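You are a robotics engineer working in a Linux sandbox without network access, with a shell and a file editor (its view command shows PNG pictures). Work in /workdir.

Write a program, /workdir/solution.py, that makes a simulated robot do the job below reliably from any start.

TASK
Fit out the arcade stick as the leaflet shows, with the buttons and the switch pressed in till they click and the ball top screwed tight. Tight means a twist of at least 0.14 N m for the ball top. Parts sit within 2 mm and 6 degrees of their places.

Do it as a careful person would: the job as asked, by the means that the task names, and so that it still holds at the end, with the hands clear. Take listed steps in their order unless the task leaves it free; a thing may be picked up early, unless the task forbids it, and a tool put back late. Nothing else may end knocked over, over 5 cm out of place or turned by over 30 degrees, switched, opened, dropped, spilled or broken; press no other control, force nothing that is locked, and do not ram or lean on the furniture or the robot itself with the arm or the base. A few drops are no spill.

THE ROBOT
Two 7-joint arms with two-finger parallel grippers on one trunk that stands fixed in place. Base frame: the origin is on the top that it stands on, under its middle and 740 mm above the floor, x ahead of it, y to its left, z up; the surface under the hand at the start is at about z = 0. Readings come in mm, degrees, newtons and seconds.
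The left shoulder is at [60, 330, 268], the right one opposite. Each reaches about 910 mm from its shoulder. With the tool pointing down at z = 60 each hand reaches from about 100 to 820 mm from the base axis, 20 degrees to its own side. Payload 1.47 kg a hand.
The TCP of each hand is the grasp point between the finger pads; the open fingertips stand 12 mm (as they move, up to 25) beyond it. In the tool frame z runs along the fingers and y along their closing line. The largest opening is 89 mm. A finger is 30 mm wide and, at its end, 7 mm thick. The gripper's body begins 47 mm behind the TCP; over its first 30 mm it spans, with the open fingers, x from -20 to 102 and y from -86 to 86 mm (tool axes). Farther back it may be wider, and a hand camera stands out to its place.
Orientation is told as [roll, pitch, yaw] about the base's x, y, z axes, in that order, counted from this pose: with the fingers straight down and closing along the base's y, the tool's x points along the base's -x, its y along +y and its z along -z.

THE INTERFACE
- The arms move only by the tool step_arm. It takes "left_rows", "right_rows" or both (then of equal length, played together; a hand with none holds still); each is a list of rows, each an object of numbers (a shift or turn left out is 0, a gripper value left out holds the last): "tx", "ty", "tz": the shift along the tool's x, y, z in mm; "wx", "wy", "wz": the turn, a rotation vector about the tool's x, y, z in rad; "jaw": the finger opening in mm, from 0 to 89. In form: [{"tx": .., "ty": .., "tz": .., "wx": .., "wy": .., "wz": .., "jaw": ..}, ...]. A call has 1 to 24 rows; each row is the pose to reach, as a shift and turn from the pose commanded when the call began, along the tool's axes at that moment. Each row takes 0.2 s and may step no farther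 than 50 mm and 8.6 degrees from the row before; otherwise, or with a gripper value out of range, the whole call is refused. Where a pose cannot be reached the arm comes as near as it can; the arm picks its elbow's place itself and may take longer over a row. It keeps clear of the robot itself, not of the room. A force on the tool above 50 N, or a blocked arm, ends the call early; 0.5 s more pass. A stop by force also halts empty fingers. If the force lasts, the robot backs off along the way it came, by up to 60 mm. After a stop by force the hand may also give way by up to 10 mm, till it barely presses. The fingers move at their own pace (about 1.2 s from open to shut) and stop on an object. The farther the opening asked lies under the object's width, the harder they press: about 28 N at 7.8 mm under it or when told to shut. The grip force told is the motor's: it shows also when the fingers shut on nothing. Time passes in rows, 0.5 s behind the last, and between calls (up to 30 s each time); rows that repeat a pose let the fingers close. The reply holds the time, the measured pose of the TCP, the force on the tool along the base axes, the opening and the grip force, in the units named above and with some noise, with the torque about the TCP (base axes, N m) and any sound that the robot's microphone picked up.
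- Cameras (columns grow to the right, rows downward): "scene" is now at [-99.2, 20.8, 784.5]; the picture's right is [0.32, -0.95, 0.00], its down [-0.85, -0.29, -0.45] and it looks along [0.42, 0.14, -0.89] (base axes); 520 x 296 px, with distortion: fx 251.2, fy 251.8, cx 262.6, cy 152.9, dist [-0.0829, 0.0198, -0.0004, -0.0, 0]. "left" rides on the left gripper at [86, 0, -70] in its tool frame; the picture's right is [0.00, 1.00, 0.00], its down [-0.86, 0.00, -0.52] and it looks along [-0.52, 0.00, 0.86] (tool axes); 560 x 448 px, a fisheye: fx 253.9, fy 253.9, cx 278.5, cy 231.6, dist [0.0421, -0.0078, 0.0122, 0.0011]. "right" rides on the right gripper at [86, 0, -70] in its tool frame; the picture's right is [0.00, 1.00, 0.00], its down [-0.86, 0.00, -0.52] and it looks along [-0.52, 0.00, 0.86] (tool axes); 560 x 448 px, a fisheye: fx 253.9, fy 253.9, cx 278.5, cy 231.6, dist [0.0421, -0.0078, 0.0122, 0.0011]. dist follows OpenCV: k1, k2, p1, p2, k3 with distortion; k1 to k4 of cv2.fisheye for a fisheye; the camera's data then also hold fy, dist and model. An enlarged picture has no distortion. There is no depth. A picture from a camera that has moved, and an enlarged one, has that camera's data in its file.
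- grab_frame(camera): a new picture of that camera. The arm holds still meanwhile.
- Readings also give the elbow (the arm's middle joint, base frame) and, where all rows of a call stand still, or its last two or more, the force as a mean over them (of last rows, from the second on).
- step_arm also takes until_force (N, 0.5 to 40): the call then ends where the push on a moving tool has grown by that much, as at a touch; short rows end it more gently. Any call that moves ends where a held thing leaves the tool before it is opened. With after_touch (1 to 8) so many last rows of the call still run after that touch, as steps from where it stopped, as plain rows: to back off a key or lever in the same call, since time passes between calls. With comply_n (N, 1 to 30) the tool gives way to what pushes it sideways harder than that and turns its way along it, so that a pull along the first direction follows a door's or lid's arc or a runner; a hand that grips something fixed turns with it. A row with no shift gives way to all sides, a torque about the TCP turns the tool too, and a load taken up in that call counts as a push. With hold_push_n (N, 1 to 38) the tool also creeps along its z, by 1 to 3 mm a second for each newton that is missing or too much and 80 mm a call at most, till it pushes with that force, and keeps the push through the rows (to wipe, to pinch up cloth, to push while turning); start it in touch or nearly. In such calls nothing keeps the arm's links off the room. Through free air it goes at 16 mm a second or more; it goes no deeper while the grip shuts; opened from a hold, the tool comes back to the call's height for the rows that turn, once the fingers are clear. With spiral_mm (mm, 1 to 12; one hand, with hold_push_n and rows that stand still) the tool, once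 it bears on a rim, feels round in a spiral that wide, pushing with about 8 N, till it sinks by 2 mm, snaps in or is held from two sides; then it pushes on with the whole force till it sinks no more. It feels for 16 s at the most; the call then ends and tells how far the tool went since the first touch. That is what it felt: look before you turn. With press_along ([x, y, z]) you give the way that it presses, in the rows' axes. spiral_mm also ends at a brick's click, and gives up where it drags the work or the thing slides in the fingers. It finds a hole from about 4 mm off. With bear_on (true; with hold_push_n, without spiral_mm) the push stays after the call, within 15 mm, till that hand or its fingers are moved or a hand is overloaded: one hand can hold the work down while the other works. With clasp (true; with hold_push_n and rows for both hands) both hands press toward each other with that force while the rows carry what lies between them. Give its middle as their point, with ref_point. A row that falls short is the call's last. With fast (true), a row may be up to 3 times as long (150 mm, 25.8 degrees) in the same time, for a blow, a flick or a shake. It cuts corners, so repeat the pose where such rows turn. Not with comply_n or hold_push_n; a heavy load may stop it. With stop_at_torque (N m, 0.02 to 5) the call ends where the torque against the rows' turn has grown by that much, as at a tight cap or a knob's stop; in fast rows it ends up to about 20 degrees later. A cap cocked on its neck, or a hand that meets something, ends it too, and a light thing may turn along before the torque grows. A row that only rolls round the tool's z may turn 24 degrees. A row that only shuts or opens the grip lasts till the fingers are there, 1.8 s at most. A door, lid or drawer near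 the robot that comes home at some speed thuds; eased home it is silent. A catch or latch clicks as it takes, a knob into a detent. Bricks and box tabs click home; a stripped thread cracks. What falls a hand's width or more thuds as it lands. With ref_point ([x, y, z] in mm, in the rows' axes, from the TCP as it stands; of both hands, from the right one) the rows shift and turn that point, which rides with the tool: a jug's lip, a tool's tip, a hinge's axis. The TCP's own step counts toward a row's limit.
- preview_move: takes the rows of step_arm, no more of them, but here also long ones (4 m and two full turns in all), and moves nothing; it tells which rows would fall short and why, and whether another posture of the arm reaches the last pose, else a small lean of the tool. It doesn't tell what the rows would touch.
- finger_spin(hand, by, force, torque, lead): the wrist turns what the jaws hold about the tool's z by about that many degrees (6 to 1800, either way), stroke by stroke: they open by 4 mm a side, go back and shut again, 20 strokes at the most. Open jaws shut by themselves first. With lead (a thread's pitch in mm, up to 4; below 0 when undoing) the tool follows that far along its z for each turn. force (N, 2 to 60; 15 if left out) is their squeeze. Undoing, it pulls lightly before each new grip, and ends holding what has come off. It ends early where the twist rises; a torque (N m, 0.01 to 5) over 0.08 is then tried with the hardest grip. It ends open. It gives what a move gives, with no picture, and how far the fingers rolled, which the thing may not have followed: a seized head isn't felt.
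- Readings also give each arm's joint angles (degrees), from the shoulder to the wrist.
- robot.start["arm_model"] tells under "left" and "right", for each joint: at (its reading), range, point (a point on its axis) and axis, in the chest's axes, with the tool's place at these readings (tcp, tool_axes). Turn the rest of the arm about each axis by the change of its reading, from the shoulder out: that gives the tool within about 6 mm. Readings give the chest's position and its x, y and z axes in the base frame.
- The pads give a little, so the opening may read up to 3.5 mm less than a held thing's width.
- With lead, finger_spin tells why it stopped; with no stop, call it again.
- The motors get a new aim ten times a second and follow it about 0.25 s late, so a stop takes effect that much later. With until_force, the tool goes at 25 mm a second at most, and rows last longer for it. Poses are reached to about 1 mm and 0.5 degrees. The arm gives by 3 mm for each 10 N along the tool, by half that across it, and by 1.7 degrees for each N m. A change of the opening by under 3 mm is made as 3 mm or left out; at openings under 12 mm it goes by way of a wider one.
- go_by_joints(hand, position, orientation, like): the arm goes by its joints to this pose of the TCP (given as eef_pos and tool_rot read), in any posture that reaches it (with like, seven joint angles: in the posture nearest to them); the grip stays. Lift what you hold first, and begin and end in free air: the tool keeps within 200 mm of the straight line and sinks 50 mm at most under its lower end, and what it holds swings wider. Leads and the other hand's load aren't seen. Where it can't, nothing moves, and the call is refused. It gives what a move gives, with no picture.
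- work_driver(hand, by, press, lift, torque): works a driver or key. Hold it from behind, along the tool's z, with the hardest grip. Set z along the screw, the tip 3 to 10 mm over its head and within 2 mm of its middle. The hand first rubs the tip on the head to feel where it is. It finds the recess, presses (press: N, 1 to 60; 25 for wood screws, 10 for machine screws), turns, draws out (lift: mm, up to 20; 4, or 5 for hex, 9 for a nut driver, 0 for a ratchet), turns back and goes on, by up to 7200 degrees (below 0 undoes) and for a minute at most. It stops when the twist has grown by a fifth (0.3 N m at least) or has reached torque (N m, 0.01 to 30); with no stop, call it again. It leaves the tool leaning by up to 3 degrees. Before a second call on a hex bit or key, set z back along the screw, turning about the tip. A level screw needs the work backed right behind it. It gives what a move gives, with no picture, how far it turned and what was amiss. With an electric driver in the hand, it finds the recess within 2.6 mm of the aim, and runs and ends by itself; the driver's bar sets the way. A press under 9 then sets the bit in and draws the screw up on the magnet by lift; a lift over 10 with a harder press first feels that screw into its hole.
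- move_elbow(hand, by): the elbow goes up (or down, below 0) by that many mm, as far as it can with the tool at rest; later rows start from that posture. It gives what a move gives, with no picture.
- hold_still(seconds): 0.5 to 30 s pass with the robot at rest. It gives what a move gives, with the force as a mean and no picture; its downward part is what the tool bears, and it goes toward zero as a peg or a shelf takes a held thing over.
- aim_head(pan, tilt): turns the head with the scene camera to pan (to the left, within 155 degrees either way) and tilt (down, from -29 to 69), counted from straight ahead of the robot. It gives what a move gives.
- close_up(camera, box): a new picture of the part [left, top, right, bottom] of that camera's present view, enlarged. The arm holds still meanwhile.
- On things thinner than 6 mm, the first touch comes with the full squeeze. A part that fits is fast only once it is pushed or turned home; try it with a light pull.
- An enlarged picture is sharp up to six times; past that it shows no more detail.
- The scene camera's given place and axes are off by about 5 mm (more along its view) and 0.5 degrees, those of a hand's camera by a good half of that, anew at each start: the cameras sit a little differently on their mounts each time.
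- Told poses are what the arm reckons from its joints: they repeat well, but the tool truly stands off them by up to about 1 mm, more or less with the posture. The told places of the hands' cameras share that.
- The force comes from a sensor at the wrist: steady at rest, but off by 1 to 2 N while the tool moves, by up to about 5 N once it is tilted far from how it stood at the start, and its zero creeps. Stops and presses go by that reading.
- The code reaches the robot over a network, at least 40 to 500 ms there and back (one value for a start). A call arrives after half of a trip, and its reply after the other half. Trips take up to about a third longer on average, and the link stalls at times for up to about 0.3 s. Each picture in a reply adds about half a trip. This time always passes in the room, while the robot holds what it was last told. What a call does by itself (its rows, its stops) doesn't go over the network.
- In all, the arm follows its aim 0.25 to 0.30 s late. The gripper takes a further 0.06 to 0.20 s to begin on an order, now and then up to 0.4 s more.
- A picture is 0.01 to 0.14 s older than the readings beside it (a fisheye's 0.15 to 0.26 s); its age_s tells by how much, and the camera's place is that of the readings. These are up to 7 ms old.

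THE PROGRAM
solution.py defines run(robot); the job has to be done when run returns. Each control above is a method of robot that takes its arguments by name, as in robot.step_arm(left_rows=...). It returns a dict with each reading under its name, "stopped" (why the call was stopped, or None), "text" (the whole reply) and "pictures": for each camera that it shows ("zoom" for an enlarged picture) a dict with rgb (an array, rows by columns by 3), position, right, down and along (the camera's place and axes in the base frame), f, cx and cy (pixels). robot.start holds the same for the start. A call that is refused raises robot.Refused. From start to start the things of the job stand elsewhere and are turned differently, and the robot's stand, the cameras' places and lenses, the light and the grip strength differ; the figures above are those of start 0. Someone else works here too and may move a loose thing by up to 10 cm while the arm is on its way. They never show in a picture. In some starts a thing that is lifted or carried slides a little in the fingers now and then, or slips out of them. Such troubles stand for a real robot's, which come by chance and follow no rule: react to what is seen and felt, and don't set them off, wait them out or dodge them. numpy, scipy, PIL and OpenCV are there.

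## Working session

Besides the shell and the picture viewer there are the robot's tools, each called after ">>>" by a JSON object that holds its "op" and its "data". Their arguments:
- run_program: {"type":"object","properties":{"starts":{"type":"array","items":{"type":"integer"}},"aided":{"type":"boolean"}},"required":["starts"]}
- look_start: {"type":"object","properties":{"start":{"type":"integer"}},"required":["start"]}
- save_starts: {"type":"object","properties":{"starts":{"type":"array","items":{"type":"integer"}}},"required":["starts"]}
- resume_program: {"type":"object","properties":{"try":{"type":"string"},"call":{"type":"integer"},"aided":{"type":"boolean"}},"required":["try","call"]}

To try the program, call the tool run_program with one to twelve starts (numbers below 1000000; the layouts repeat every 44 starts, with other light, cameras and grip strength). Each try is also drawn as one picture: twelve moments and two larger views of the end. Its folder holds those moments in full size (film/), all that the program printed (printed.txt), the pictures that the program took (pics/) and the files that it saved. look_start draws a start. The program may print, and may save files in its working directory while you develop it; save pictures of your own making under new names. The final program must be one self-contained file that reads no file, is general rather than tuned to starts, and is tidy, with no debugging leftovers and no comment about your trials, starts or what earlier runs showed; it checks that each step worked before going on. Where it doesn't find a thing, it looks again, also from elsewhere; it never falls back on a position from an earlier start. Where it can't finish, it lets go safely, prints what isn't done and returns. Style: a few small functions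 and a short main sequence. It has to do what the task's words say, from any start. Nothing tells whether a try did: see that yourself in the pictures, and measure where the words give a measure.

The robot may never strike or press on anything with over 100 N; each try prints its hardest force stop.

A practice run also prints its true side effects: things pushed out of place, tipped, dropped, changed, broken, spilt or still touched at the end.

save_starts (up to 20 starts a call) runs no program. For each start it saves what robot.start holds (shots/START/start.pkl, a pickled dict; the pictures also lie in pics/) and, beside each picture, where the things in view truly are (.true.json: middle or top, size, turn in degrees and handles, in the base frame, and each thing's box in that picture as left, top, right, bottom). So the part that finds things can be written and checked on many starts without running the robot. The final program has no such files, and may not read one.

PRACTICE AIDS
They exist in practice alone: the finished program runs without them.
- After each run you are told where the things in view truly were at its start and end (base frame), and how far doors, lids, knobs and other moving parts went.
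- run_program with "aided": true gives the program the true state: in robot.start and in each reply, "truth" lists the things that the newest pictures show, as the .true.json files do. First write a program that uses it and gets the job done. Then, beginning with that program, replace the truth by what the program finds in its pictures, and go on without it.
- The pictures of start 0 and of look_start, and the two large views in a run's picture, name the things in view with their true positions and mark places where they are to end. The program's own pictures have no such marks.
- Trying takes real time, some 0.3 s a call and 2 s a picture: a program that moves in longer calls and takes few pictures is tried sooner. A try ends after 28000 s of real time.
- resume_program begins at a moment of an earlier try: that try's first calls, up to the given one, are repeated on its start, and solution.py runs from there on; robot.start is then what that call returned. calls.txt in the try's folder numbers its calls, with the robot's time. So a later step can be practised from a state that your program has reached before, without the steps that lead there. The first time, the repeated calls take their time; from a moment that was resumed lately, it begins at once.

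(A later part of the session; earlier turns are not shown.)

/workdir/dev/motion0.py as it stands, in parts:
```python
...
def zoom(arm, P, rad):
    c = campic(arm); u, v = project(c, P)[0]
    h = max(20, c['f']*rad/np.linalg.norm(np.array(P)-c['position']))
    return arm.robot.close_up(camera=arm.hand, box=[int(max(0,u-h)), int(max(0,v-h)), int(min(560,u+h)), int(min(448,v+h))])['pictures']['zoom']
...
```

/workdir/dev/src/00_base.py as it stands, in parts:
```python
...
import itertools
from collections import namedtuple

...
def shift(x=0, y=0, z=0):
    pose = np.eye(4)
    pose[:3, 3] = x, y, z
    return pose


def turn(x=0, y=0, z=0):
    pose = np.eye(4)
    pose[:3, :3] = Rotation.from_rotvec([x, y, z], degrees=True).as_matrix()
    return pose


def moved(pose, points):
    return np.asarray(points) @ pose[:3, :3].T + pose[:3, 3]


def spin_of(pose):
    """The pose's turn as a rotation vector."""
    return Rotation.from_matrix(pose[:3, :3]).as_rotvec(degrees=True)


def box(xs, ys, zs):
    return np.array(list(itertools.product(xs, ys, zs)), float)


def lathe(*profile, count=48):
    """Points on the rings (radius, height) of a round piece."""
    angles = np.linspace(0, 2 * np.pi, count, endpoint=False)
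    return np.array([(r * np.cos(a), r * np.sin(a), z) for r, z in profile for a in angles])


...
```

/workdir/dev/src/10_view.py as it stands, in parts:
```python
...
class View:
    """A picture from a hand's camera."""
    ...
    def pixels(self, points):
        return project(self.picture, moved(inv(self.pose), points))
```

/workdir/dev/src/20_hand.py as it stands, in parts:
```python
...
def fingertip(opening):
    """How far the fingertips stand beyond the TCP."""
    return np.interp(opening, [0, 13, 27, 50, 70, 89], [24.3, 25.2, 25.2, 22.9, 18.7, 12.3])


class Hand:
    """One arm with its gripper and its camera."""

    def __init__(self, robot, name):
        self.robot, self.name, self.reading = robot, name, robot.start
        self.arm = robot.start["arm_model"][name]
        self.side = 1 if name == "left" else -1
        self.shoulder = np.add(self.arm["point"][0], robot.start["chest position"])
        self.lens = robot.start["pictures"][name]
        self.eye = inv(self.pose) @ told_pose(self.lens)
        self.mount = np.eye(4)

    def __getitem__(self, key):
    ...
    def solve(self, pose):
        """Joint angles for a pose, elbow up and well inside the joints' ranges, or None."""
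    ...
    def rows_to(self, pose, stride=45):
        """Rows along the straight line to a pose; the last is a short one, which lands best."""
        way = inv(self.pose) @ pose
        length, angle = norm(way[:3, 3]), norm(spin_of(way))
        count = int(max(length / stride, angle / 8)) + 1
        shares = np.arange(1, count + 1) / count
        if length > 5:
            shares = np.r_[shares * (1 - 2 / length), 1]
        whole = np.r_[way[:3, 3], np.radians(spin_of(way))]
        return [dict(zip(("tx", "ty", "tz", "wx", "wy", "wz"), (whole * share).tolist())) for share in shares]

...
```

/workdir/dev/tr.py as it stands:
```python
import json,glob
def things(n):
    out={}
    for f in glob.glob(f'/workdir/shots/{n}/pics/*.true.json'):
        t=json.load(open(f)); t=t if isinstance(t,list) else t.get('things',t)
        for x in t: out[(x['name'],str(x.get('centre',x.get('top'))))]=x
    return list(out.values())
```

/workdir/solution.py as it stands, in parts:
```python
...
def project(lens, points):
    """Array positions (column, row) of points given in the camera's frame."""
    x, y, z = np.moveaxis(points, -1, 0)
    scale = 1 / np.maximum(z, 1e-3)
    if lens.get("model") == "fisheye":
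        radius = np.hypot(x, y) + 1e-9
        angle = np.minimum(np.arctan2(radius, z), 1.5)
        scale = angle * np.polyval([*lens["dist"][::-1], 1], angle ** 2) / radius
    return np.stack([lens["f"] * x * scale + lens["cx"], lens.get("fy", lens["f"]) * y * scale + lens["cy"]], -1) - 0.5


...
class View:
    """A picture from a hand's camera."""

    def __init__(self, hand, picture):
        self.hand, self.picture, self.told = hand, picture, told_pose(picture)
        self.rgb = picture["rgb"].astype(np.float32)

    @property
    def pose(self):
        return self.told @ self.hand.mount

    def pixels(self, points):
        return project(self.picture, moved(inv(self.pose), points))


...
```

View /tmp/m.png

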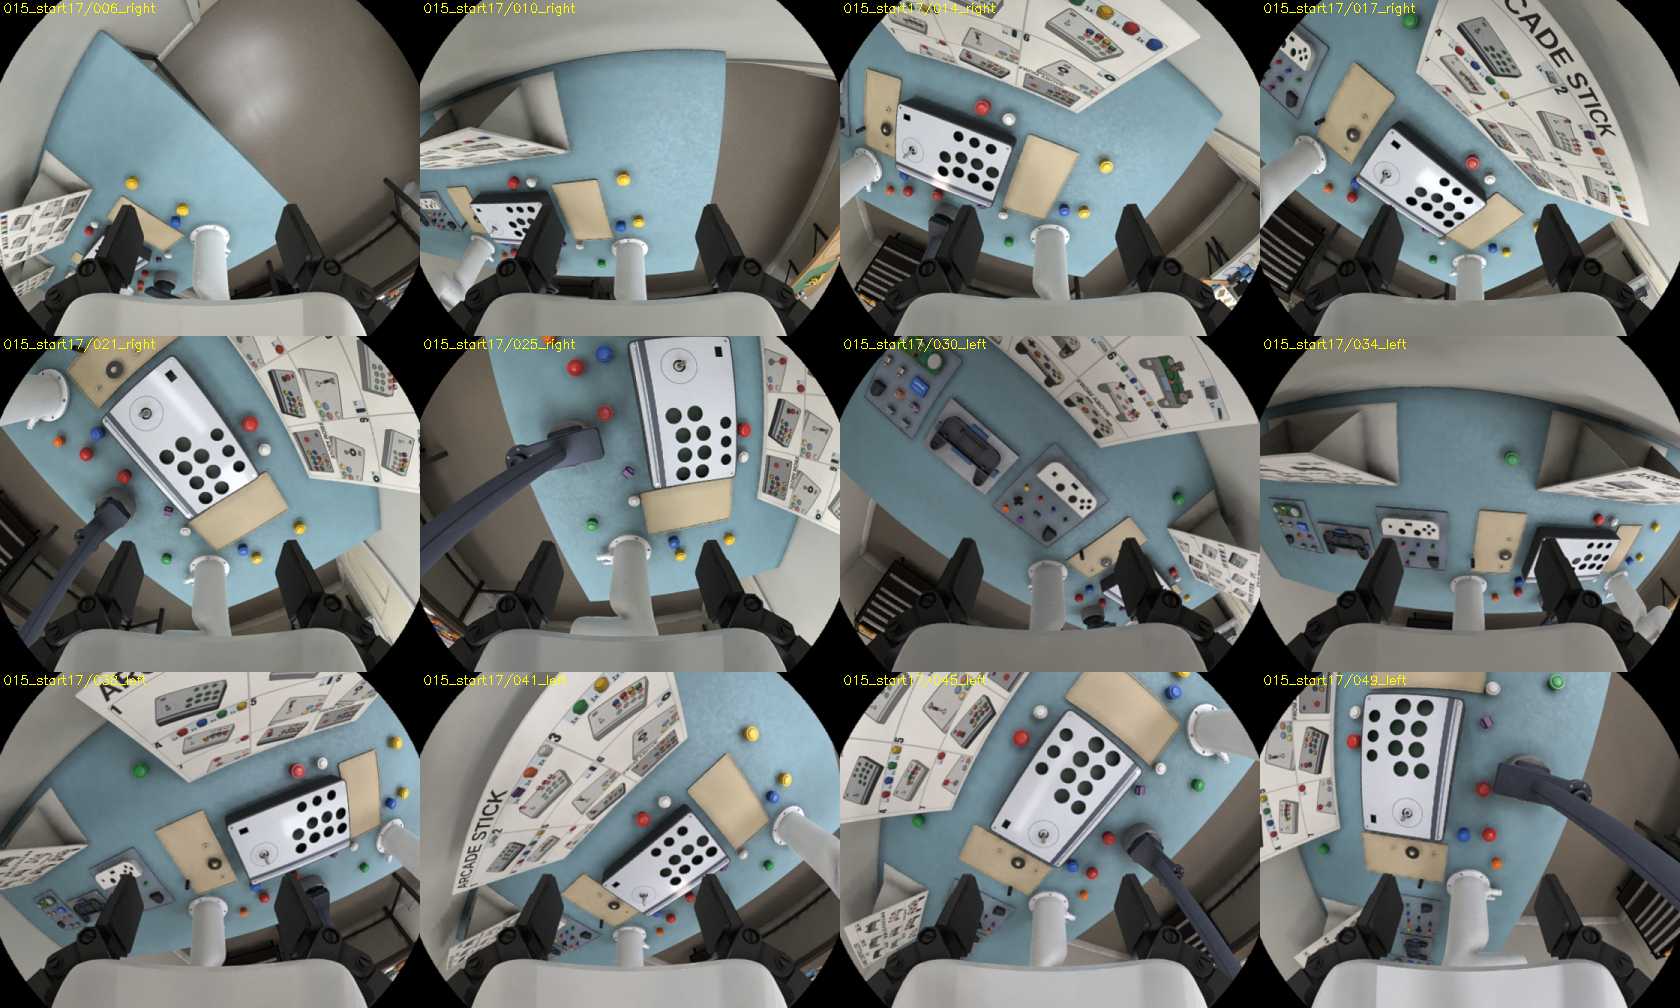

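```bash
cd /workdir; cat > dev/lib.py <<'E'
import glob,pickle,sys,json,time
sys.path.insert(0,'/workdir/dev')
from tr import things
exec(''.join(open(f).read() for f in sorted(glob.glob('/workdir/dev/src/*.py'))),globals())
np.set_printoptions(precision=2,suppress=True,linewidth=170)
class Fake:
    Refused=KeyError
    def __init__(s,start): s.start=start
def load(path):
    log,start=pickle.load(open(path,'rb'))[:2]; R=Fake(start); H={n:Hand(R,n) for n in ('right','left')}; V=[]
    for tag,n,pic,pose,w in log:
        v=View(H[n],pic); v.tag,v.tool,v.width=tag,pose,w; V.append(v)
    return H,V,start
def start_views(n):
    start=pickle.load(open(f'/workdir/shots/{n}/start.pkl','rb')); R=Fake(start); H={k:Hand(R,k) for k in ('right','left')}
    return H,[View(H[k],start['pictures'][k]) for k in H]
def tile(ims,cols,path='/tmp/m.png',size=None):
    if size: ims=[cv2.resize(i,None,fx=size/max(i.shape[:2]),fy=size/max(i.shape[:2]),interpolation=cv2.INTER_AREA) for i in ims]
    h=max(i.shape[0] for i in ims); w=max(i.shape[1] for i in ims); M=np.zeros((-(-len(ims)//cols)*h,cols*w,3),np.uint8)
    for k,i in enumerate(ims): M[k//cols*h:k//cols*h+i.shape[0],k%cols*w:k%cols*w+i.shape[1]]=i if i.ndim==3 else i[...,None]
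    cv2.imwrite(path,M[...,::-1])
E
cat > /tmp/a.py <<'E'
exec(open('/workdir/dev/lib.py').read())
def table(rgb):
    p=rgb.reshape(-1,3)+1.; a=np.log(p[:,0]/p[:,1]); b=np.log(p[:,2]/p[:,1])
    m=(a<-.08)&(a>-.6)&(b>-.25)&(b<.25)&(p[:,1]>60)
    return np.array([np.median(a[m]),np.median(b[m]),np.median(p[m,1])/100,m.mean()])
for n in (0,8,17):
    H,V,s=load(f'runs/015_start{n}/views.pkl'); print(n); print(np.array([table(v.rgb) for v in V]).T)
for d in ('006_start0','007_start0','011_start15'):
    print(d); print(np.array([table(cv2.imread(f)[...,::-1]) for f in sorted(glob.glob(f'runs/{d}/pics/*.png')) if 'scene' not in f]).T)
print(np.array([table(v.rgb) for n in range(20) for v in start_views(n)[1]]).T[:3])
E
python /tmp/a.py 2>/dev/null
```

```text
0
[[-0.18 -0.16 -0.16 -0.15 -0.16 -0.16 -0.13 -0.14 -0.14 -0.15 -0.14 -0.15]
 [-0.01 -0.01 -0.01 -0.01 -0.01 -0.01 -0.06 -0.06 -0.05 -0.04 -0.05 -0.04]
 [ 1.31  1.19  1.33  1.17  1.26  1.24  1.12  1.05  1.14  1.25  1.2   1.24]
 [ 0.19  0.29  0.33  0.24  0.29  0.27  0.35  0.31  0.29  0.3   0.27  0.23]]
8
[[-0.27 -0.26 -0.25 -0.25 -0.25 -0.25 -0.22 -0.23 -0.23 -0.24 -0.23 -0.24]
 [ 0.08  0.08  0.08  0.08  0.08  0.08  0.03  0.04  0.05  0.05  0.05  0.05]
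 [ 1.06  1.04  1.03  1.05  0.98  1.03  1.16  1.05  1.3   1.46  1.37  1.21]
 [ 0.13  0.26  0.33  0.27  0.34  0.3   0.38  0.29  0.32  0.35  0.33  0.29]]
17
[[-0.22 -0.2  -0.2  -0.21 -0.21 -0.21 -0.2  -0.2  -0.2  -0.18 -0.2  -0.2 ]
 [ 0.06  0.06  0.06  0.05  0.05  0.05  0.06  0.06  0.07  0.07  0.07  0.07]
 [ 1.64  1.68  1.61  1.37  1.48  1.46  1.15  1.25  1.25  1.55  1.31  1.31]
 [ 0.22  0.26  0.26  0.22  0.24  0.26  0.32  0.28  0.28  0.23  0.25  0.25]]
006_start0
[[-0.15 -0.17 -0.15 -0.15 -0.15 -0.15 -0.16]
 [-0.05 -0.01 -0.04 -0.03 -0.01 -0.01  0.01]
 [ 0.94  1.17  1.02  1.01  1.28  1.42  1.69]
 [ 0.29  0.31  0.73  0.74  0.78  0.88  0.74]]
007_start0
[[-0.15 -0.17 -0.17 -0.15 -0.14 -0.16 -0.14   nan -0.16 -0.14 -0.15]
 [-0.05 -0.01 -0.01 -0.03 -0.07 -0.04 -0.03   nan -0.04 -0.05 -0.04]
 [ 0.94  1.17  1.21  0.78  0.67  1.08  0.79   nan  1.22  1.15  1.08]
 [ 0.29  0.31  0.62  0.14  0.13  0.61  0.    0.    0.75  0.26  0.16]]
011_start15
[[-0.18 -0.24 -0.14 -0.25 -0.2  -0.2  -0.21 -0.22 -0.22 -0.22 -0.15 -0.16 -0.17 -0.15 -0.25 -0.24 -0.25 -0.25]
 [-0.03  0.01 -0.02  0.01 -0.16 -0.17 -0.18 -0.18 -0.18 -0.18  0.14 -0.12 -0.13 -0.02  0.01  0.01  0.01  0.01]
 [ 1.38  1.51  2.08  1.39  0.7   0.7   0.68  0.63  0.68  0.66  0.71  0.69  0.73  1.98  1.46  1.59  1.54  1.55]
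 [ 0.28  0.23  0.44  0.23  0.03  0.04  0.04  0.    0.01  0.01  0.01  0.01  0.01  0.37  0.11  0.12  0.16  0.19]]
[[-0.17 -0.15 -0.16 -0.14 -0.18 -0.15 -0.21 -0.23 -0.17 -0.16 -0.19 -0.2  -0.21 -0.18 -0.2  -0.22 -0.25 -0.22 -0.16 -0.19 -0.19 -0.19 -0.18 -0.13 -0.24 -0.22 -0.16
  -0.12 -0.21 -0.21 -0.24 -0.18 -0.19 -0.19 -0.22 -0.21 -0.19 -0.19 -0.14 -0.17]
 [-0.01 -0.05 -0.01 -0.03  0.02  0.    0.03  0.02 -0.01 -0.03 -0.02 -0.02  0.03  0.03  0.03  0.01  0.08  0.02 -0.02 -0.02 -0.01 -0.01 -0.01 -0.05  0.1   0.08  0.
  -0.05  0.   -0.01  0.01 -0.03  0.01 -0.02  0.06  0.07  0.    0.01  0.   -0.01]
 [ 1.17  0.94  1.63  1.19  1.48  1.23  1.65  1.08  1.35  1.05  1.56  1.04  1.22  1.2   1.44  1.28  1.05  1.27  1.52  1.25  1.56  1.21  1.39  1.08  1.15  1.11  1.49
   1.13  1.29  1.25  1.51  1.38  1.53  1.03  1.51  1.13  1.3   1.22  1.45  1.21]]
```

```bash
cd /workdir; cat > /tmp/a.py <<'E'
exec(open('/workdir/dev/lib.py').read())
import matplotlib; matplotlib.use('Agg'); import matplotlib.pyplot as plt
E
python /tmp/a.py 2>&1 | tail -1; cat > /tmp/a.py <<'E'
exec(open('/workdir/dev/lib.py').read())
def table(rgb):
    p=rgb.reshape(-1,3)+1.; a=np.log(p[:,0]/p[:,1]); b=np.log(p[:,2]/p[:,1])
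    m=(a<-.08)&(a>-.6)&(b>-.25)&(b<.25)&(p[:,1]>60)
    return np.median(p[m],0)
# scatter of chroma of all pixels, painted in their own colour
ims=[]
def plot(P,im):
    p=P+8.; a=np.log(p[:,0]/p[:,1]); b=np.log(p[:,2]/p[:,1])
    u=np.clip((a+1.3)*200,0,639).astype(int); v=np.clip((1.0-b)*200,0,519).astype(int); im[v,u]=np.clip(P,0,255)
def grid():
    im=np.full((520,640,3),255,np.uint8)
    for a in np.arange(-1,2,.5): im[:,int((a+1.3)*200)]=200 if a else 100
    for b in np.arange(-1.5,1,.5): im[int((1-b)*200)]=200 if b else 100
    return im
A=grid(); rows=[]
for n in range(20):
    for v in start_views(n)[1]:
        t=table(v.rgb); g=np.array([108,130,132])/t
        for x in things(n):
            if any(k in x['name'] for k in('button','ball','switch','sleeve')) and norm(np.array(x['centre'])-v.pose[:3,3])<520:
                u=v.pixels(np.array([x['centre']]))[0].round().astype(int)
                if 20<u[0]<540 and 20<u[1]<260:
                    P=(v.rgb[u[1]-3:u[1]+4,u[0]-3:u[0]+4]*g).reshape(-1,3); plot(P,A); rows.append((x['name'][:5],*np.median(P,0)))
B=grid()
for f in sorted(glob.glob('runs/00[67]_start0/pics/*zoom.png')):
    im=cv2.GaussianBlur(cv2.imread(f)[...,::-1],(0,0),1).astype(float)*np.array([108/.86/130,1,132/130/.97]); plot(im[::4,::4].reshape(-1,3),B)
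tile([A,B],2)
for k in ('small','rocke','shaft'):
    r=np.array([x[1:] for x in rows if x[0]==k]); print(k); print(r[np.argsort(r[:,2])][::max(1,len(r)//16)].T.astype(int))
E
python /tmp/a.py
```

```text
ModuleNotFoundError: No module named 'matplotlib'
small
[[122 179 194 202 212 143 172 174 189 193 187 197 198 212 212 219 222 237]
 [ 58  84  95 100 106 138 163 170 178 184 183 188 191 204 204 209 214 226]
 [ 19  30  37  41  52 128 150 159 169 171 173 177 181 190 191 194 199 211]]
rocke
[[  0  56  67  69  81  88  89 100 100 106 112 115 117 121 125 127 125]
 [  0  40  40  43  50  56  57  65  63  63  91  76  74  79  82  78  79]
 [  0  58  63  77  87  90  95  97 102 112 113 121 123 126 131 132 135]]
shaft
[[19 19 26 24 24 22 29 28 47 38 46 50 53]
 [22 23 28 28 29 30 31 33 42 44 46 50 51]
 [21 23 28 29 29 30 30 30 40 44 45 49 51]]
```

View /tmp/m.png

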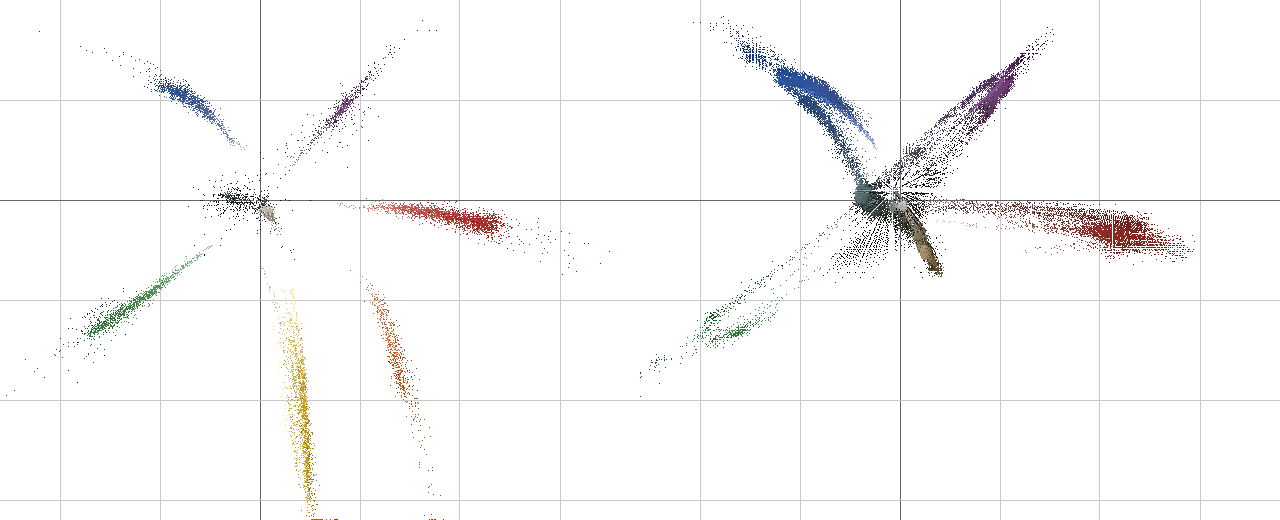

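```bash
cd /workdir/dev/src
cat > 10_view.py <<'E'


# ---------------------------------------------------------------- pictures

# Each colour as (log red / green, log blue / green), once the table's colour is balanced to TABLE_RGB.
TINTS = {"table": (-0.18, 0.02), "tray": (0.15, -0.29), "white": (0.03, -0.05), "blue": (-0.38, 0.45),
         "purple": (0.35, 0.38), "red": (0.8, -0.1), "orange": (0.62, -0.68), "yellow": (0.18, -0.85),
         "green": (-0.55, -0.45)}
COLOURS = [*TINTS, "black"]
TABLE_RGB = np.array([0.83, 1, 1.015])


def told_pose(picture):
    return np.vstack([np.transpose([picture[key] for key in ("right", "down", "along", "position")]), [0, 0, 0, 1]])


def project(lens, points):
    """Array positions (column, row) of points given in the camera's frame."""
    x, y, z = np.moveaxis(points, -1, 0)
    scale = 1 / np.maximum(z, 1e-3)
    if lens.get("model") == "fisheye":
        radius = np.hypot(x, y) + 1e-9
        angle = np.minimum(np.arctan2(radius, z), 1.5)
        scale = angle * np.polyval([*lens["dist"][::-1], 1], angle ** 2) / radius
    return np.stack([lens["f"] * x * scale + lens["cx"], lens.get("fy", lens["f"]) * y * scale + lens["cy"]], -1) - 0.5


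def sample(image, pixels):
    return cv2.remap(image, pixels.astype(np.float32), None, cv2.INTER_LINEAR)


def blur(image, sigma):
    return cv2.GaussianBlur(image.astype(np.float32), (0, 0), sigma)


def white_balance(views):
    """Gains that give the table its standard colour in these pictures."""
    rgb = np.concatenate([view.rgb.reshape(-1, 3) for view in views])
    rgb = rgb[rgb[:, 1] > 60]
    red, _, blue = ratios = (rgb / rgb[:, 1:2]).T
    return TABLE_RGB / np.median(ratios[:, (red > 0.55) & (red < 0.92) & (abs(blue - 1) < 0.25)], axis=1)


class View:
    """A picture from a hand's camera."""

    def __init__(self, hand, picture):
        self.hand, self.picture, self.told = hand, picture, told_pose(picture)
        self.rgb = blur(picture["rgb"], 0.7)

    @property
    def pose(self):
        return self.told @ self.hand.mount

    def pixels(self, points):
        return project(self.picture, moved(inv(self.pose), points))

    def scale(self, point):
        """Pixels to the mm at a point."""
        return self.picture["f"] / norm(point - self.pose[:3, 3], axis=-1)

    @cached_property
    def labels(self):
        red, green, blue = np.moveaxis(np.log(self.rgb * self.hand.gains + 8), -1, 0)
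        labels = np.argmin([(red - green - a) ** 2 + (blue - green - b) ** 2 for a, b in TINTS.values()], axis=0)
        value = self.rgb.max(axis=2)
        dull = self.rgb.min(axis=2) > 0.6 * value - 10
        labels[dull & (value < 0.42 * np.percentile(value, 75))] = COLOURS.index("black")
        return labels

    def mask(self, *colours):
        return np.isin(self.labels, [COLOURS.index(colour) for colour in colours]).astype(np.float32)


def trace(view, mask, pixels, normals, reach):
    """Seeks, along each normal, the sharp edge where the mask ends; gives the places and which were found."""
    steps = np.arange(-reach - 2.5, reach + 2.6, 0.25)
    places = pixels[:, None] + steps[:, None] * normals[:, None]
    rgb, inside = sample(view.rgb, places), sample(mask, places)
    score = norm(rgb[:, 13:-7] - rgb[:, 7:-13], axis=2) * (1 - 0.5 * (steps[10:-10] / reach) ** 2)
    gate = inside[:, :-20] * (1 - 0.85 * inside[:, 20:])
    score *= cv2.dilate(gate, np.ones((1, 9)))
    best = score.argmax(axis=1)
    within = (np.abs(places - np.divide(mask.shape[::-1], 2)) < np.divide(mask.shape[::-1], 2) - 1).all(axis=(1, 2))
    return places[np.arange(len(best)), best + 10], within & (score.max(axis=1) > 2)


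def twist(values):
    return shift(*values[:3]) @ turn(*values[3:6])


def fit(thing, views, pose, spread, reaches, axes=None):
    """Moves a thing's pose till its outline lies on the edges in the views.

    spread tells how far each shift and turn (along axes) may be off; six more values free the camera's
    mount too. Gives the pose and the share of the outline that is borne out.
    """
    spread, mount = np.array(spread, float), views[0].hand.mount
    frame = np.eye(4) if axes is None else axes.copy()
    frame[:3, 3] = moved(pose, thing.middle)
    masks, values = [thing.mask(view) for view in views], np.zeros(len(spread))

    def placed(values):
        if len(values) > 6:
            views[0].hand.mount = mount @ twist((values * spread)[6:])
        return frame @ twist(values * spread) @ inv(frame) @ pose

    def misses(values):
        at = placed(values)
        return np.concatenate([((view.pixels(moved(at, points)) - edge) * normals).sum(axis=1)
                               for view, points, normals, edge in found])

    for reach in reaches:
        found, count = [], 0
        for view, mask in zip(views, masks):
            at, scale = placed(values), view.scale(frame[:3, 3])
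            points, normals = thing.outline(view, at)
            if len(points):
                edge, good = trace(view, mask, view.pixels(moved(at, points)), normals, max(reach * scale, 1.5))
                found.append((view, points[good], normals[good] / scale, edge[good]))
                count += len(points)
        if sum(len(points) for _, points, _, _ in found) < 10:
            return placed(values), 0
        for _ in range(4):
            miss = misses(values)
            slopes = np.array([misses(values + nudge) - miss for nudge in 0.01 * np.eye(len(values))]) / 0.01
            weighted = slopes * 6000 / count / (1 + (4 * miss / reach) ** 2)
            values = values - np.linalg.solve(weighted @ slopes.T + np.eye(len(values)), weighted @ miss + values)
    return placed(values), np.sum(np.abs(misses(values)) < reaches[-1] / 2) / count
E
sed -i 's/^from collections import namedtuple/from collections import namedtuple\nfrom functools import cached_property/; /^from scipy.optimize/d' 00_base.py
cat > 15_case.py <<'E'


# ---------------------------------------------------------------- the case

PANEL = 55
SHAFT, SHAFT_TOP = (-11.7, 88.2), 92
SLOT, SLOT_HALF = (66.5, 112), (6.8, 9.75)
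SMALL_HOLES = [(68, -24), (68, -62), (68, -100)]
FAR_HOLES = [(6, -2), (20, -41), (20, -80), (14, -119)]
NEAR_HOLES = [(-35, -2), (-21, -41), (-21, -80), (-27, -119)]


def circle(centre, radius):
    """Points round a dark disc on the panel, with their outward directions."""
    outward = lathe((1, 0), count=32)
    return np.c_[outward * radius + (*centre, PANEL), outward]


def oblong(centre, half, count=8):
    """The same for a dark oblong."""
    sides = np.array([p for s in (1, -1) for t in np.linspace(-0.8, 0.8, count) for p in ((s, t, 0), (t, s, 0))])
    return np.c_[sides * (*half, 0) + (*centre, PANEL), np.trunc(sides)]


class Case:
    """The case: its pose, and the dark openings and rim of its panel."""
    middle = (0, 0, PANEL)

    def __init__(self):
        self.pose = None
        self.openings = {hole: circle(hole, 12.1 if hole in SMALL_HOLES else 15.1)
                         for hole in SMALL_HOLES + FAR_HOLES + NEAR_HOLES}
        self.openings.update({SLOT: oblong(SLOT, SLOT_HALF), SHAFT: circle(SHAFT, 11)})

    @staticmethod
    def mask(view):
        value = view.rgb.mean(axis=2)
        return (value < 0.6 * cv2.dilate(value, np.ones((7, 7)))).astype(np.float32)

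    def outline(self, view, pose):
        rim = oblong((0, 0), (91.1, 141.3), 30) * (1, 1, 1, -1, -1, 1)
        points, outward = np.hsplit(np.vstack([rim, *self.openings.values()]), 2)
        pixels = view.pixels(moved(pose, points))
        normals = view.pixels(moved(pose, points + outward)) - pixels
        along = view.pixels(moved(pose, points + np.cross(outward, (0, 0, 1)))) - pixels
        along /= norm(along, axis=1, keepdims=True)
        normals -= along * (normals * along).sum(axis=1, keepdims=True)
        seen = view.clear_of_fingers(pixels)
        return points[seen], (normals / norm(normals, axis=1, keepdims=True))[seen]

    def search(self, view):
        """The best match for the panel anywhere in a wide picture: (score, pose)."""
        cell, cells = 4, np.mgrid[-100:800:4, -500:600:4, PANEL:PANEL + 1].reshape(3, 225, 275).transpose(1, 2, 0)
        plan = sample(blur(view.rgb.mean(axis=2), 0.7), view.pixels(cells))
        picture = np.full((360, 360), 0.4, np.float32)
        picture[89:271, 39:321] = 1
        picture[97:115, 39:321] = 0.5
        for edge in self.openings.values():
            cv2.fillConvexPoly(picture, cv2.convexHull((edge[:, 1::-1] + 180).astype(np.int32)), 0)
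        matches = []
        for yaw in range(-180, 180, 5):
            turned = cv2.warpAffine(picture, cv2.getRotationMatrix2D((180, 180), yaw, 1), (360, 360), borderValue=0.4)
            template = cv2.resize(turned, None, fx=1 / cell, fy=1 / cell, interpolation=cv2.INTER_AREA)
            _, score, _, (column, row) = cv2.minMaxLoc(cv2.matchTemplate(plan, template, cv2.TM_CCOEFF_NORMED))
            matches.append((score, shift(*(cells[row, column, :2] + 178)) @ turn(z=yaw)))
        return max(matches, key=lambda match: match[0])
E
python - <<'E'
import re
p='/workdir/dev/src/20_hand.py'; s=open(p).read()
s=s.replace("        self.mount = np.eye(4)\n","        self.mount, self.gains = np.eye(4), np.ones(3)\n")
s=s.replace('''        """Rows along the straight line to a pose; the last is a short one, which lands best."""
''','''        """Rows along the straight line to a pose."""
''').replace('''        if length > 5:
            shares = np.r_[shares * (1 - 2 / length), 1]
''','')
s=s.replace('''

class Hand:''','''

def fingers(opening):
    """The two fingers as convex pieces in the tool's frame: pads, then brackets."""
    tip, half = fingertip(opening), opening / 2
    widths = [((half, half + 7, tip), (half, half + 14, tip - 38)),
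              ((half, half + 14, tip - 38), (half, half + 38, tip - 56), (0, half + 40, -77))]
    return [np.vstack([box((-15, 15), (side * inner, side * outer), [z]) for inner, outer, z in piece])
            for piece in widths for side in (1, -1)]


class Hand:''')
open(p,'w').write(s)
p='/workdir/dev/src/10_view.py'; s=open(p).read()
s=s.replace('''        self.rgb = blur(picture["rgb"], 0.7)
''','''        self.rgb, self.opening = blur(picture["rgb"], 0.7), hand["grip_width"]
''')
s=s.replace('''

def trace(''','''
    @cached_property
    def in_sight(self):
        """1 where the picture shows the room, 0 where it shows the gripper or nothing."""
        sight = np.ones(self.rgb.shape[:2], np.float32)
        body = box(np.linspace(-20, 20, 5), np.linspace(-90, 90, 9), (-45, -70))
        for piece in [body, *fingers(self.opening)]:
            pixels = project(self.picture, moved(inv(self.hand.eye @ self.hand.mount), piece))
            cv2.fillConvexPoly(sight, cv2.convexHull(np.clip(pixels, -1e4, 1e4).astype(np.int32)), 0)
        rows, columns = np.indices(sight.shape)
        sight[np.hypot(columns - self.picture["cx"], rows - self.picture["cy"]) > 1.1 * self.picture["f"]] = 0
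        return cv2.erode(sight, np.ones((9, 9)), borderValue=0)

    def shows(self, pixels):
        return sample(self.in_sight, np.reshape(pixels, (1, -1, 2)))[0] > 0.5


def trace(''')
open(p,'w').write(s)
E
sed -i 's/view.clear_of_fingers(pixels)/view.shows(pixels)/' 15_case.py
cd /workdir; sed -i 's/v.tag,v.tool,v.width=tag,pose,w/v.tag,v.tool,v.opening=tag,pose,w/' dev/lib.py
cat > /tmp/a.py <<'E'
exec(open('/workdir/dev/lib.py').read())
for n in range(20):
    H,V=start_views(n); c=Case(); out=[]
    for v in V:
        t=time.time(); s,T=c.search(v); t1=time.time()-t
        T2,sh=fit(c,[v],T,[5,5,3,1,1,3],[8,4,2,1.5]); out.append(np.r_[s,T[:2,3],spin_of(T)[2],T2[:3,3],spin_of(T2)[2],sh])
    print(n,*[' '.join('%.2f'%x if i in(0,8) else '%.0f'%x if i<4 else '%.1f'%x for i,x in enumerate(o))+' |' for o in out])
print(t1,time.time()-t)
E
python /tmp/a.py
```

```text
0 0.81 338 122 0 337.7 121.2 1.7 -0.0 0.93 | 0.69 338 126 0 340.2 123.4 -5.9 0.1 0.96 |
1 0.72 290 -30 0 288.0 -28.6 1.1 0.2 0.94 | 0.75 290 -26 0 291.0 -24.8 2.1 0.2 0.94 |
2 0.71 334 -82 0 334.1 -81.0 -4.6 0.4 0.89 | 0.62 338 -78 0 337.6 -77.6 1.1 0.1 0.99 |
3 0.61 342 -74 0 342.0 -74.9 0.7 -0.1 0.98 | 0.64 338 -82 0 339.7 -78.2 3.3 0.3 0.97 |
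4 0.68 338 18 0 339.5 21.1 -4.4 -0.1 0.98 | 0.31 346 34 -50 338.4 40.0 1.5 -56.6 0.00 |
5 0.83 338 26 0 337.7 23.4 2.8 0.3 0.90 | 0.66 342 22 0 341.6 19.2 -3.3 0.4 0.94 |
6 0.34 510 126 0 508.0 125.4 -4.1 0.1 0.12 | 0.45 242 122 0 240.2 120.8 -3.6 -0.2 0.86 |
7 0.72 342 22 0 341.3 21.9 -0.1 -0.3 0.97 | 0.69 338 18 0 338.9 14.7 -4.5 0.1 0.95 |
8 0.72 342 218 0 339.9 220.4 -2.9 0.1 0.97 | 0.60 346 218 0 343.5 220.0 -0.1 0.1 0.69 |
9 0.71 338 22 0 337.5 19.5 1.4 -0.1 0.97 | 0.77 338 14 0 335.7 16.4 4.5 0.1 0.88 |
10 0.77 294 18 0 292.4 20.5 -1.8 0.0 0.94 | 0.70 294 26 0 292.8 24.0 -2.4 0.2 0.99 |
11 0.71 342 118 0 342.1 118.2 -2.6 0.0 0.97 | 0.70 342 122 0 341.0 120.3 -0.4 0.3 0.98 |
12 0.72 286 18 0 287.5 19.1 1.4 0.1 0.99 | 0.72 290 18 0 290.1 17.6 2.7 0.2 0.97 |
13 0.72 338 78 0 339.7 75.0 4.4 -0.1 0.96 | 0.72 346 74 0 346.3 71.1 -2.9 0.1 1.00 |
14 0.72 342 26 0 339.6 21.6 4.8 0.4 0.91 | 0.60 338 22 0 337.9 22.4 3.5 0.2 0.99 |
15 0.32 446 -306 115 445.2 -312.6 6.0 117.4 0.07 | 0.69 338 18 0 336.8 19.0 -3.6 0.1 0.99 |
16 0.57 294 -26 0 292.7 -25.7 0.2 -0.1 0.99 | 0.38 366 -174 175 368.8 -177.3 -2.0 178.7 0.22 |
17 0.47 238 18 0 236.2 18.5 -0.0 0.5 0.99 | 0.37 242 22 0 240.1 21.0 -3.1 0.2 0.99 |
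18 0.73 338 -82 0 337.9 -81.4 -3.0 0.2 0.88 | 0.70 338 -82 0 338.0 -78.5 3.3 0.4 0.96 |
19 0.73 342 26 0 341.0 22.8 3.6 0.0 0.95 | 0.57 342 22 0 340.7 22.9 -3.0 -0.2 0.97 |
0.2618594169616699 0.41326403617858887
```

```bash
cd /workdir/dev/src
cat > 30_bench.py <<'E'


# ---------------------------------------------------------------- the bench

CELL, CORNER = 2, np.array([-160, -760])
CELLS = np.moveaxis(np.mgrid[CORNER[0]:760:CELL, CORNER[1]:800:CELL, 0:1], 0, -1)[:, :, 0].astype(np.float32)


def disc(radius):
    return cv2.getStructuringElement(cv2.MORPH_ELLIPSE, (2 * round(radius / CELL) + 1,) * 2)


def within(point, radius):
    """The cells that lie this near a point."""
    return norm(CELLS[..., :2] - point[:2], axis=2) < radius


def over_case(case, points, margin=0):
    return (np.abs(moved(inv(case.pose), points)[..., :2]) < np.add((95, 145), margin)).all(axis=-1)


class Bench:
    """A plan of the table made from several wide pictures: the colour of each cell and how high things stand."""

    def __init__(self, views, case):
        self.case, on_case = case, over_case(case, CELLS)
        self.cells = CELLS + np.multiply.outer(11 + PANEL * on_case, (0, 0, 1))
        self.votes = dict(zip(COLOURS, sum(self.poll(view) for view in views)))
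        self.bare = np.where(on_case, self.votes["white"], self.votes["table"] + self.votes["tray"])
        taken = ((self.bare < 0.3) & ~over_case(case, CELLS, 4)).astype(np.uint8)
        large = cv2.morphologyEx(taken, cv2.MORPH_OPEN, disc(32)) > 0
        depth = CELLS[..., 0] - np.maximum.accumulate(np.where(large, CORNER[0], CELLS[..., 0]))
        tray = cv2.morphologyEx(np.uint8(self.votes["tray"] > self.votes["table"]), cv2.MORPH_OPEN, disc(6))
        self.heights = np.max([38 * taken, large * np.clip(2.8 * depth + 20, 45, 275), 4 * tray,
                               8 * cv2.morphologyEx(tray, cv2.MORPH_GRADIENT, disc(2)), PANEL * on_case], axis=0)

    def poll(self, view):
        """What one picture says of each cell's colour, weighted by how squarely it looks at it."""
        rays = view.pose[:3, 3] - self.cells
        hidden = over_case(self.case, self.cells + rays * (PANEL - self.cells[..., 2:]) / rays[..., 2:])
        pixels = view.pixels(self.cells)
        weight = sample(view.in_sight, pixels) * np.clip(2.5 * rays[..., 2] / norm(rays, axis=2) - 1, 0, 1)
        weight[hidden & (self.cells[..., 2] < PANEL)] = 0
        return np.array([sample(view.mask(colour), pixels) * weight for colour in COLOURS], np.float32)

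    def spots(self, colour, radius):
        """Places where a patch of about this colour and radius lies, the likeliest first."""
        share = self.votes[colour] / (self.votes[colour] + self.bare + 0.1 * sum(self.votes.values()) + 0.1)
        inner, outer, wide = (cv2.filter2D(share, -1, disc(r) / disc(r).sum()) for r in (radius, radius + 5, radius + 13))
        score = inner - 1.5 * (wide * (radius + 13) ** 2 - outer * (radius + 5) ** 2) / (16 * radius + 144)
        peaks = (score == cv2.dilate(score, disc(radius + 4))) & (score > 0.2)
        return [(s, c) for s, c in sorted(zip(score[peaks], self.cells[peaks]), key=lambda x: -x[0])]
E
cd /workdir; cat > /tmp/a.py <<'E'
exec(open('/workdir/dev/lib.py').read())
ims=[]
PAL=np.array([(90,130,130),(190,160,110),(255,255,255),(0,60,255),(170,0,200),(255,0,0),(255,130,0),(255,255,0),(0,200,0),(0,0,0)])
for n in (0,8,17):
    H,V,s=load(f'runs/015_start{n}/views.pkl'); c=Case()
    sc,T=max((c.search(v) for v in V[2:5]),key=lambda m:m[0])
    for h in H.values():
        W=[v for v in V if v.hand is h]; h.gains=white_balance(W)
        c.pose,sh=fit(c,W[2:],T,[5,5,.01,.01,.01,2,3,3,3,.4,.4,.4],[10,5,2,1.5]); print(c.pose[:3,3],sh,h.mount[:3,3],spin_of(h.mount))
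    t=time.time(); b=Bench(V,c); print(time.time()-t)
    T=np.array([x['centre'] for x in things(n)]); names=[x['name'] for x in things(n)]
    for col,r in (('red',15),('blue',15),('yellow',15),('green',15),('white',12),('orange',12),('purple',8),('black',7),('black',17)):
        o=[]
        for s_,p in b.spots(col,r)[:6]:
            d=norm(T[:,:2]-p[:2],axis=1); k=d.argmin(); o.append('%.2f:%s'%(s_,names[k][:5]+'%.0f'%d[k] if d[k]<20 else '(%d,%d)'%tuple(p[:2])))
        print('  ',col,*o)
    vs=np.array([b.votes[k] for k in COLOURS]); vs[:2]*=3
    ims+= [PAL[vs.argmax(0)].astype(np.uint8)[::-1,::-1], cv2.applyColorMap(np.uint8(np.sqrt(b.heights/275)*255),cv2.COLORMAP_TURBO)[::-1,::-1,::-1]]
tile(ims,2)
E
python /tmp/a.py
```

```text
[562.99 384.6   -0.  ] 0 [  2.43  10.41 -15.46] [ 2.22 -0.63 -0.82]
[560.26 380.3    0.  ] 0.028557360905957656 [4.34 1.08 4.03] [-0.31 -0.48  0.11]
4.437077045440674
   red 0.73:large7 0.41:large12 0.39:(470,458) 0.30:ball 13 0.25:(286,642) 0.25:(594,220)
   blue 0.60:large7 0.43:large9
   yellow 0.49:large12 0.34:large11 0.24:(758,312)
   green 0.55:large9 0.34:large7 0.29:(758,356)
   white 0.43:(332,782) 0.42:(264,744) 0.38:small5 0.38:(290,740) 0.32:(292,798) 0.32:(-160,42)
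   orange 0.44:small4 0.41:(210,688)
   purple 0.85:(208,636) 0.72:rocke9 0.29:(554,680) 0.29:(554,682) 0.29:(554,684) 0.29:(556,680)
   black 0.52:(340,582) 0.51:(340,626) 0.50:(254,672) 0.49:(248,616) 0.45:(540,652) 0.39:large12
   black 0.61:(246,684) 0.40:(-48,602) 0.36:(334,586) 0.35:(654,-518) 0.34:(234,554) 0.33:(574,692)
[340.28 220.4   -0.  ] 0.9474048442906574 [ 1.66  0.63 -3.41] [-0.11 -0.36 -0.21]
[340.76 220.64  -0.  ] 0.8901044256588762 [-0.25  0.82 -5.22] [0.22 0.03 0.05]
3.9887170791625977
   red 0.70:large2 0.66:large4 0.56:ball 4 0.28:(342,744)
   blue 0.74:large1 0.69:large2
   yellow 0.74:large2 0.71:large1
   green 0.68:large1 0.66:large3
   white 0.60:small1 0.58:small1 0.36:(-40,636) 0.34:(254,626) 0.33:rocke2 0.32:dust 4
   orange 0.73:small3 0.32:(258,798)
   purple 0.85:rocke0 0.66:purpl8 0.35:(706,50)
   black 0.68:(306,712) 0.60:(396,736) 0.60:(322,174) 0.56:(396,692) 0.55:(322,136) 0.54:shaft0
   black 0.48:dust 2 0.47:(300,780) 0.43:(308,216) 0.42:(280,650) 0.37:(352,216) 0.36:(574,798)
[514. 406.   0.] 0 [0. 0. 0.] [0. 0. 0.]
[513.64 404.94   0.  ] 0.030366492146596858 [-5.06  2.74  5.28] [-0.09 -0.01 -0.09]
5.187532186508179
   red 0.66:large4 0.65:large4 0.60:ball 5 0.47:(658,-234) 0.28:(240,544)
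   blue 0.53:large4 0.52:large1 0.42:(658,-296) 0.35:(256,750) 0.20:(238,502)
   yellow 0.61:large1 0.58:large1 0.35:(654,-172) 0.20:(632,142) 0.20:(632,144) 0.20:(632,146)
   green 0.49:(490,332) 0.47:large3 0.30:(520,300) 0.27:(638,-106) 0.26:(648,586) 0.26:(640,524)
   white 0.78:(220,738) 0.50:(226,692) 0.49:(158,654) 0.48:small5 0.43:(182,654) 0.42:(266,708)
   orange 0.52:small3 0.45:(634,74) 0.33:(158,586)
   purple 0.67:rocke4 0.62:(152,532) 0.48:(166,554) 0.31:(644,-186) 0.24:(640,138) 0.22:(438,586)
   black 0.73:(204,516) 0.66:(430,706) 0.61:(286,530) 0.60:(500,730) 0.59:(284,492) 0.58:(428,650)
   black 0.60:dust 4 0.46:(200,580) 0.40:(466,608) 0.39:(498,-148) 0.36:(442,798) 0.35:(168,684)
```

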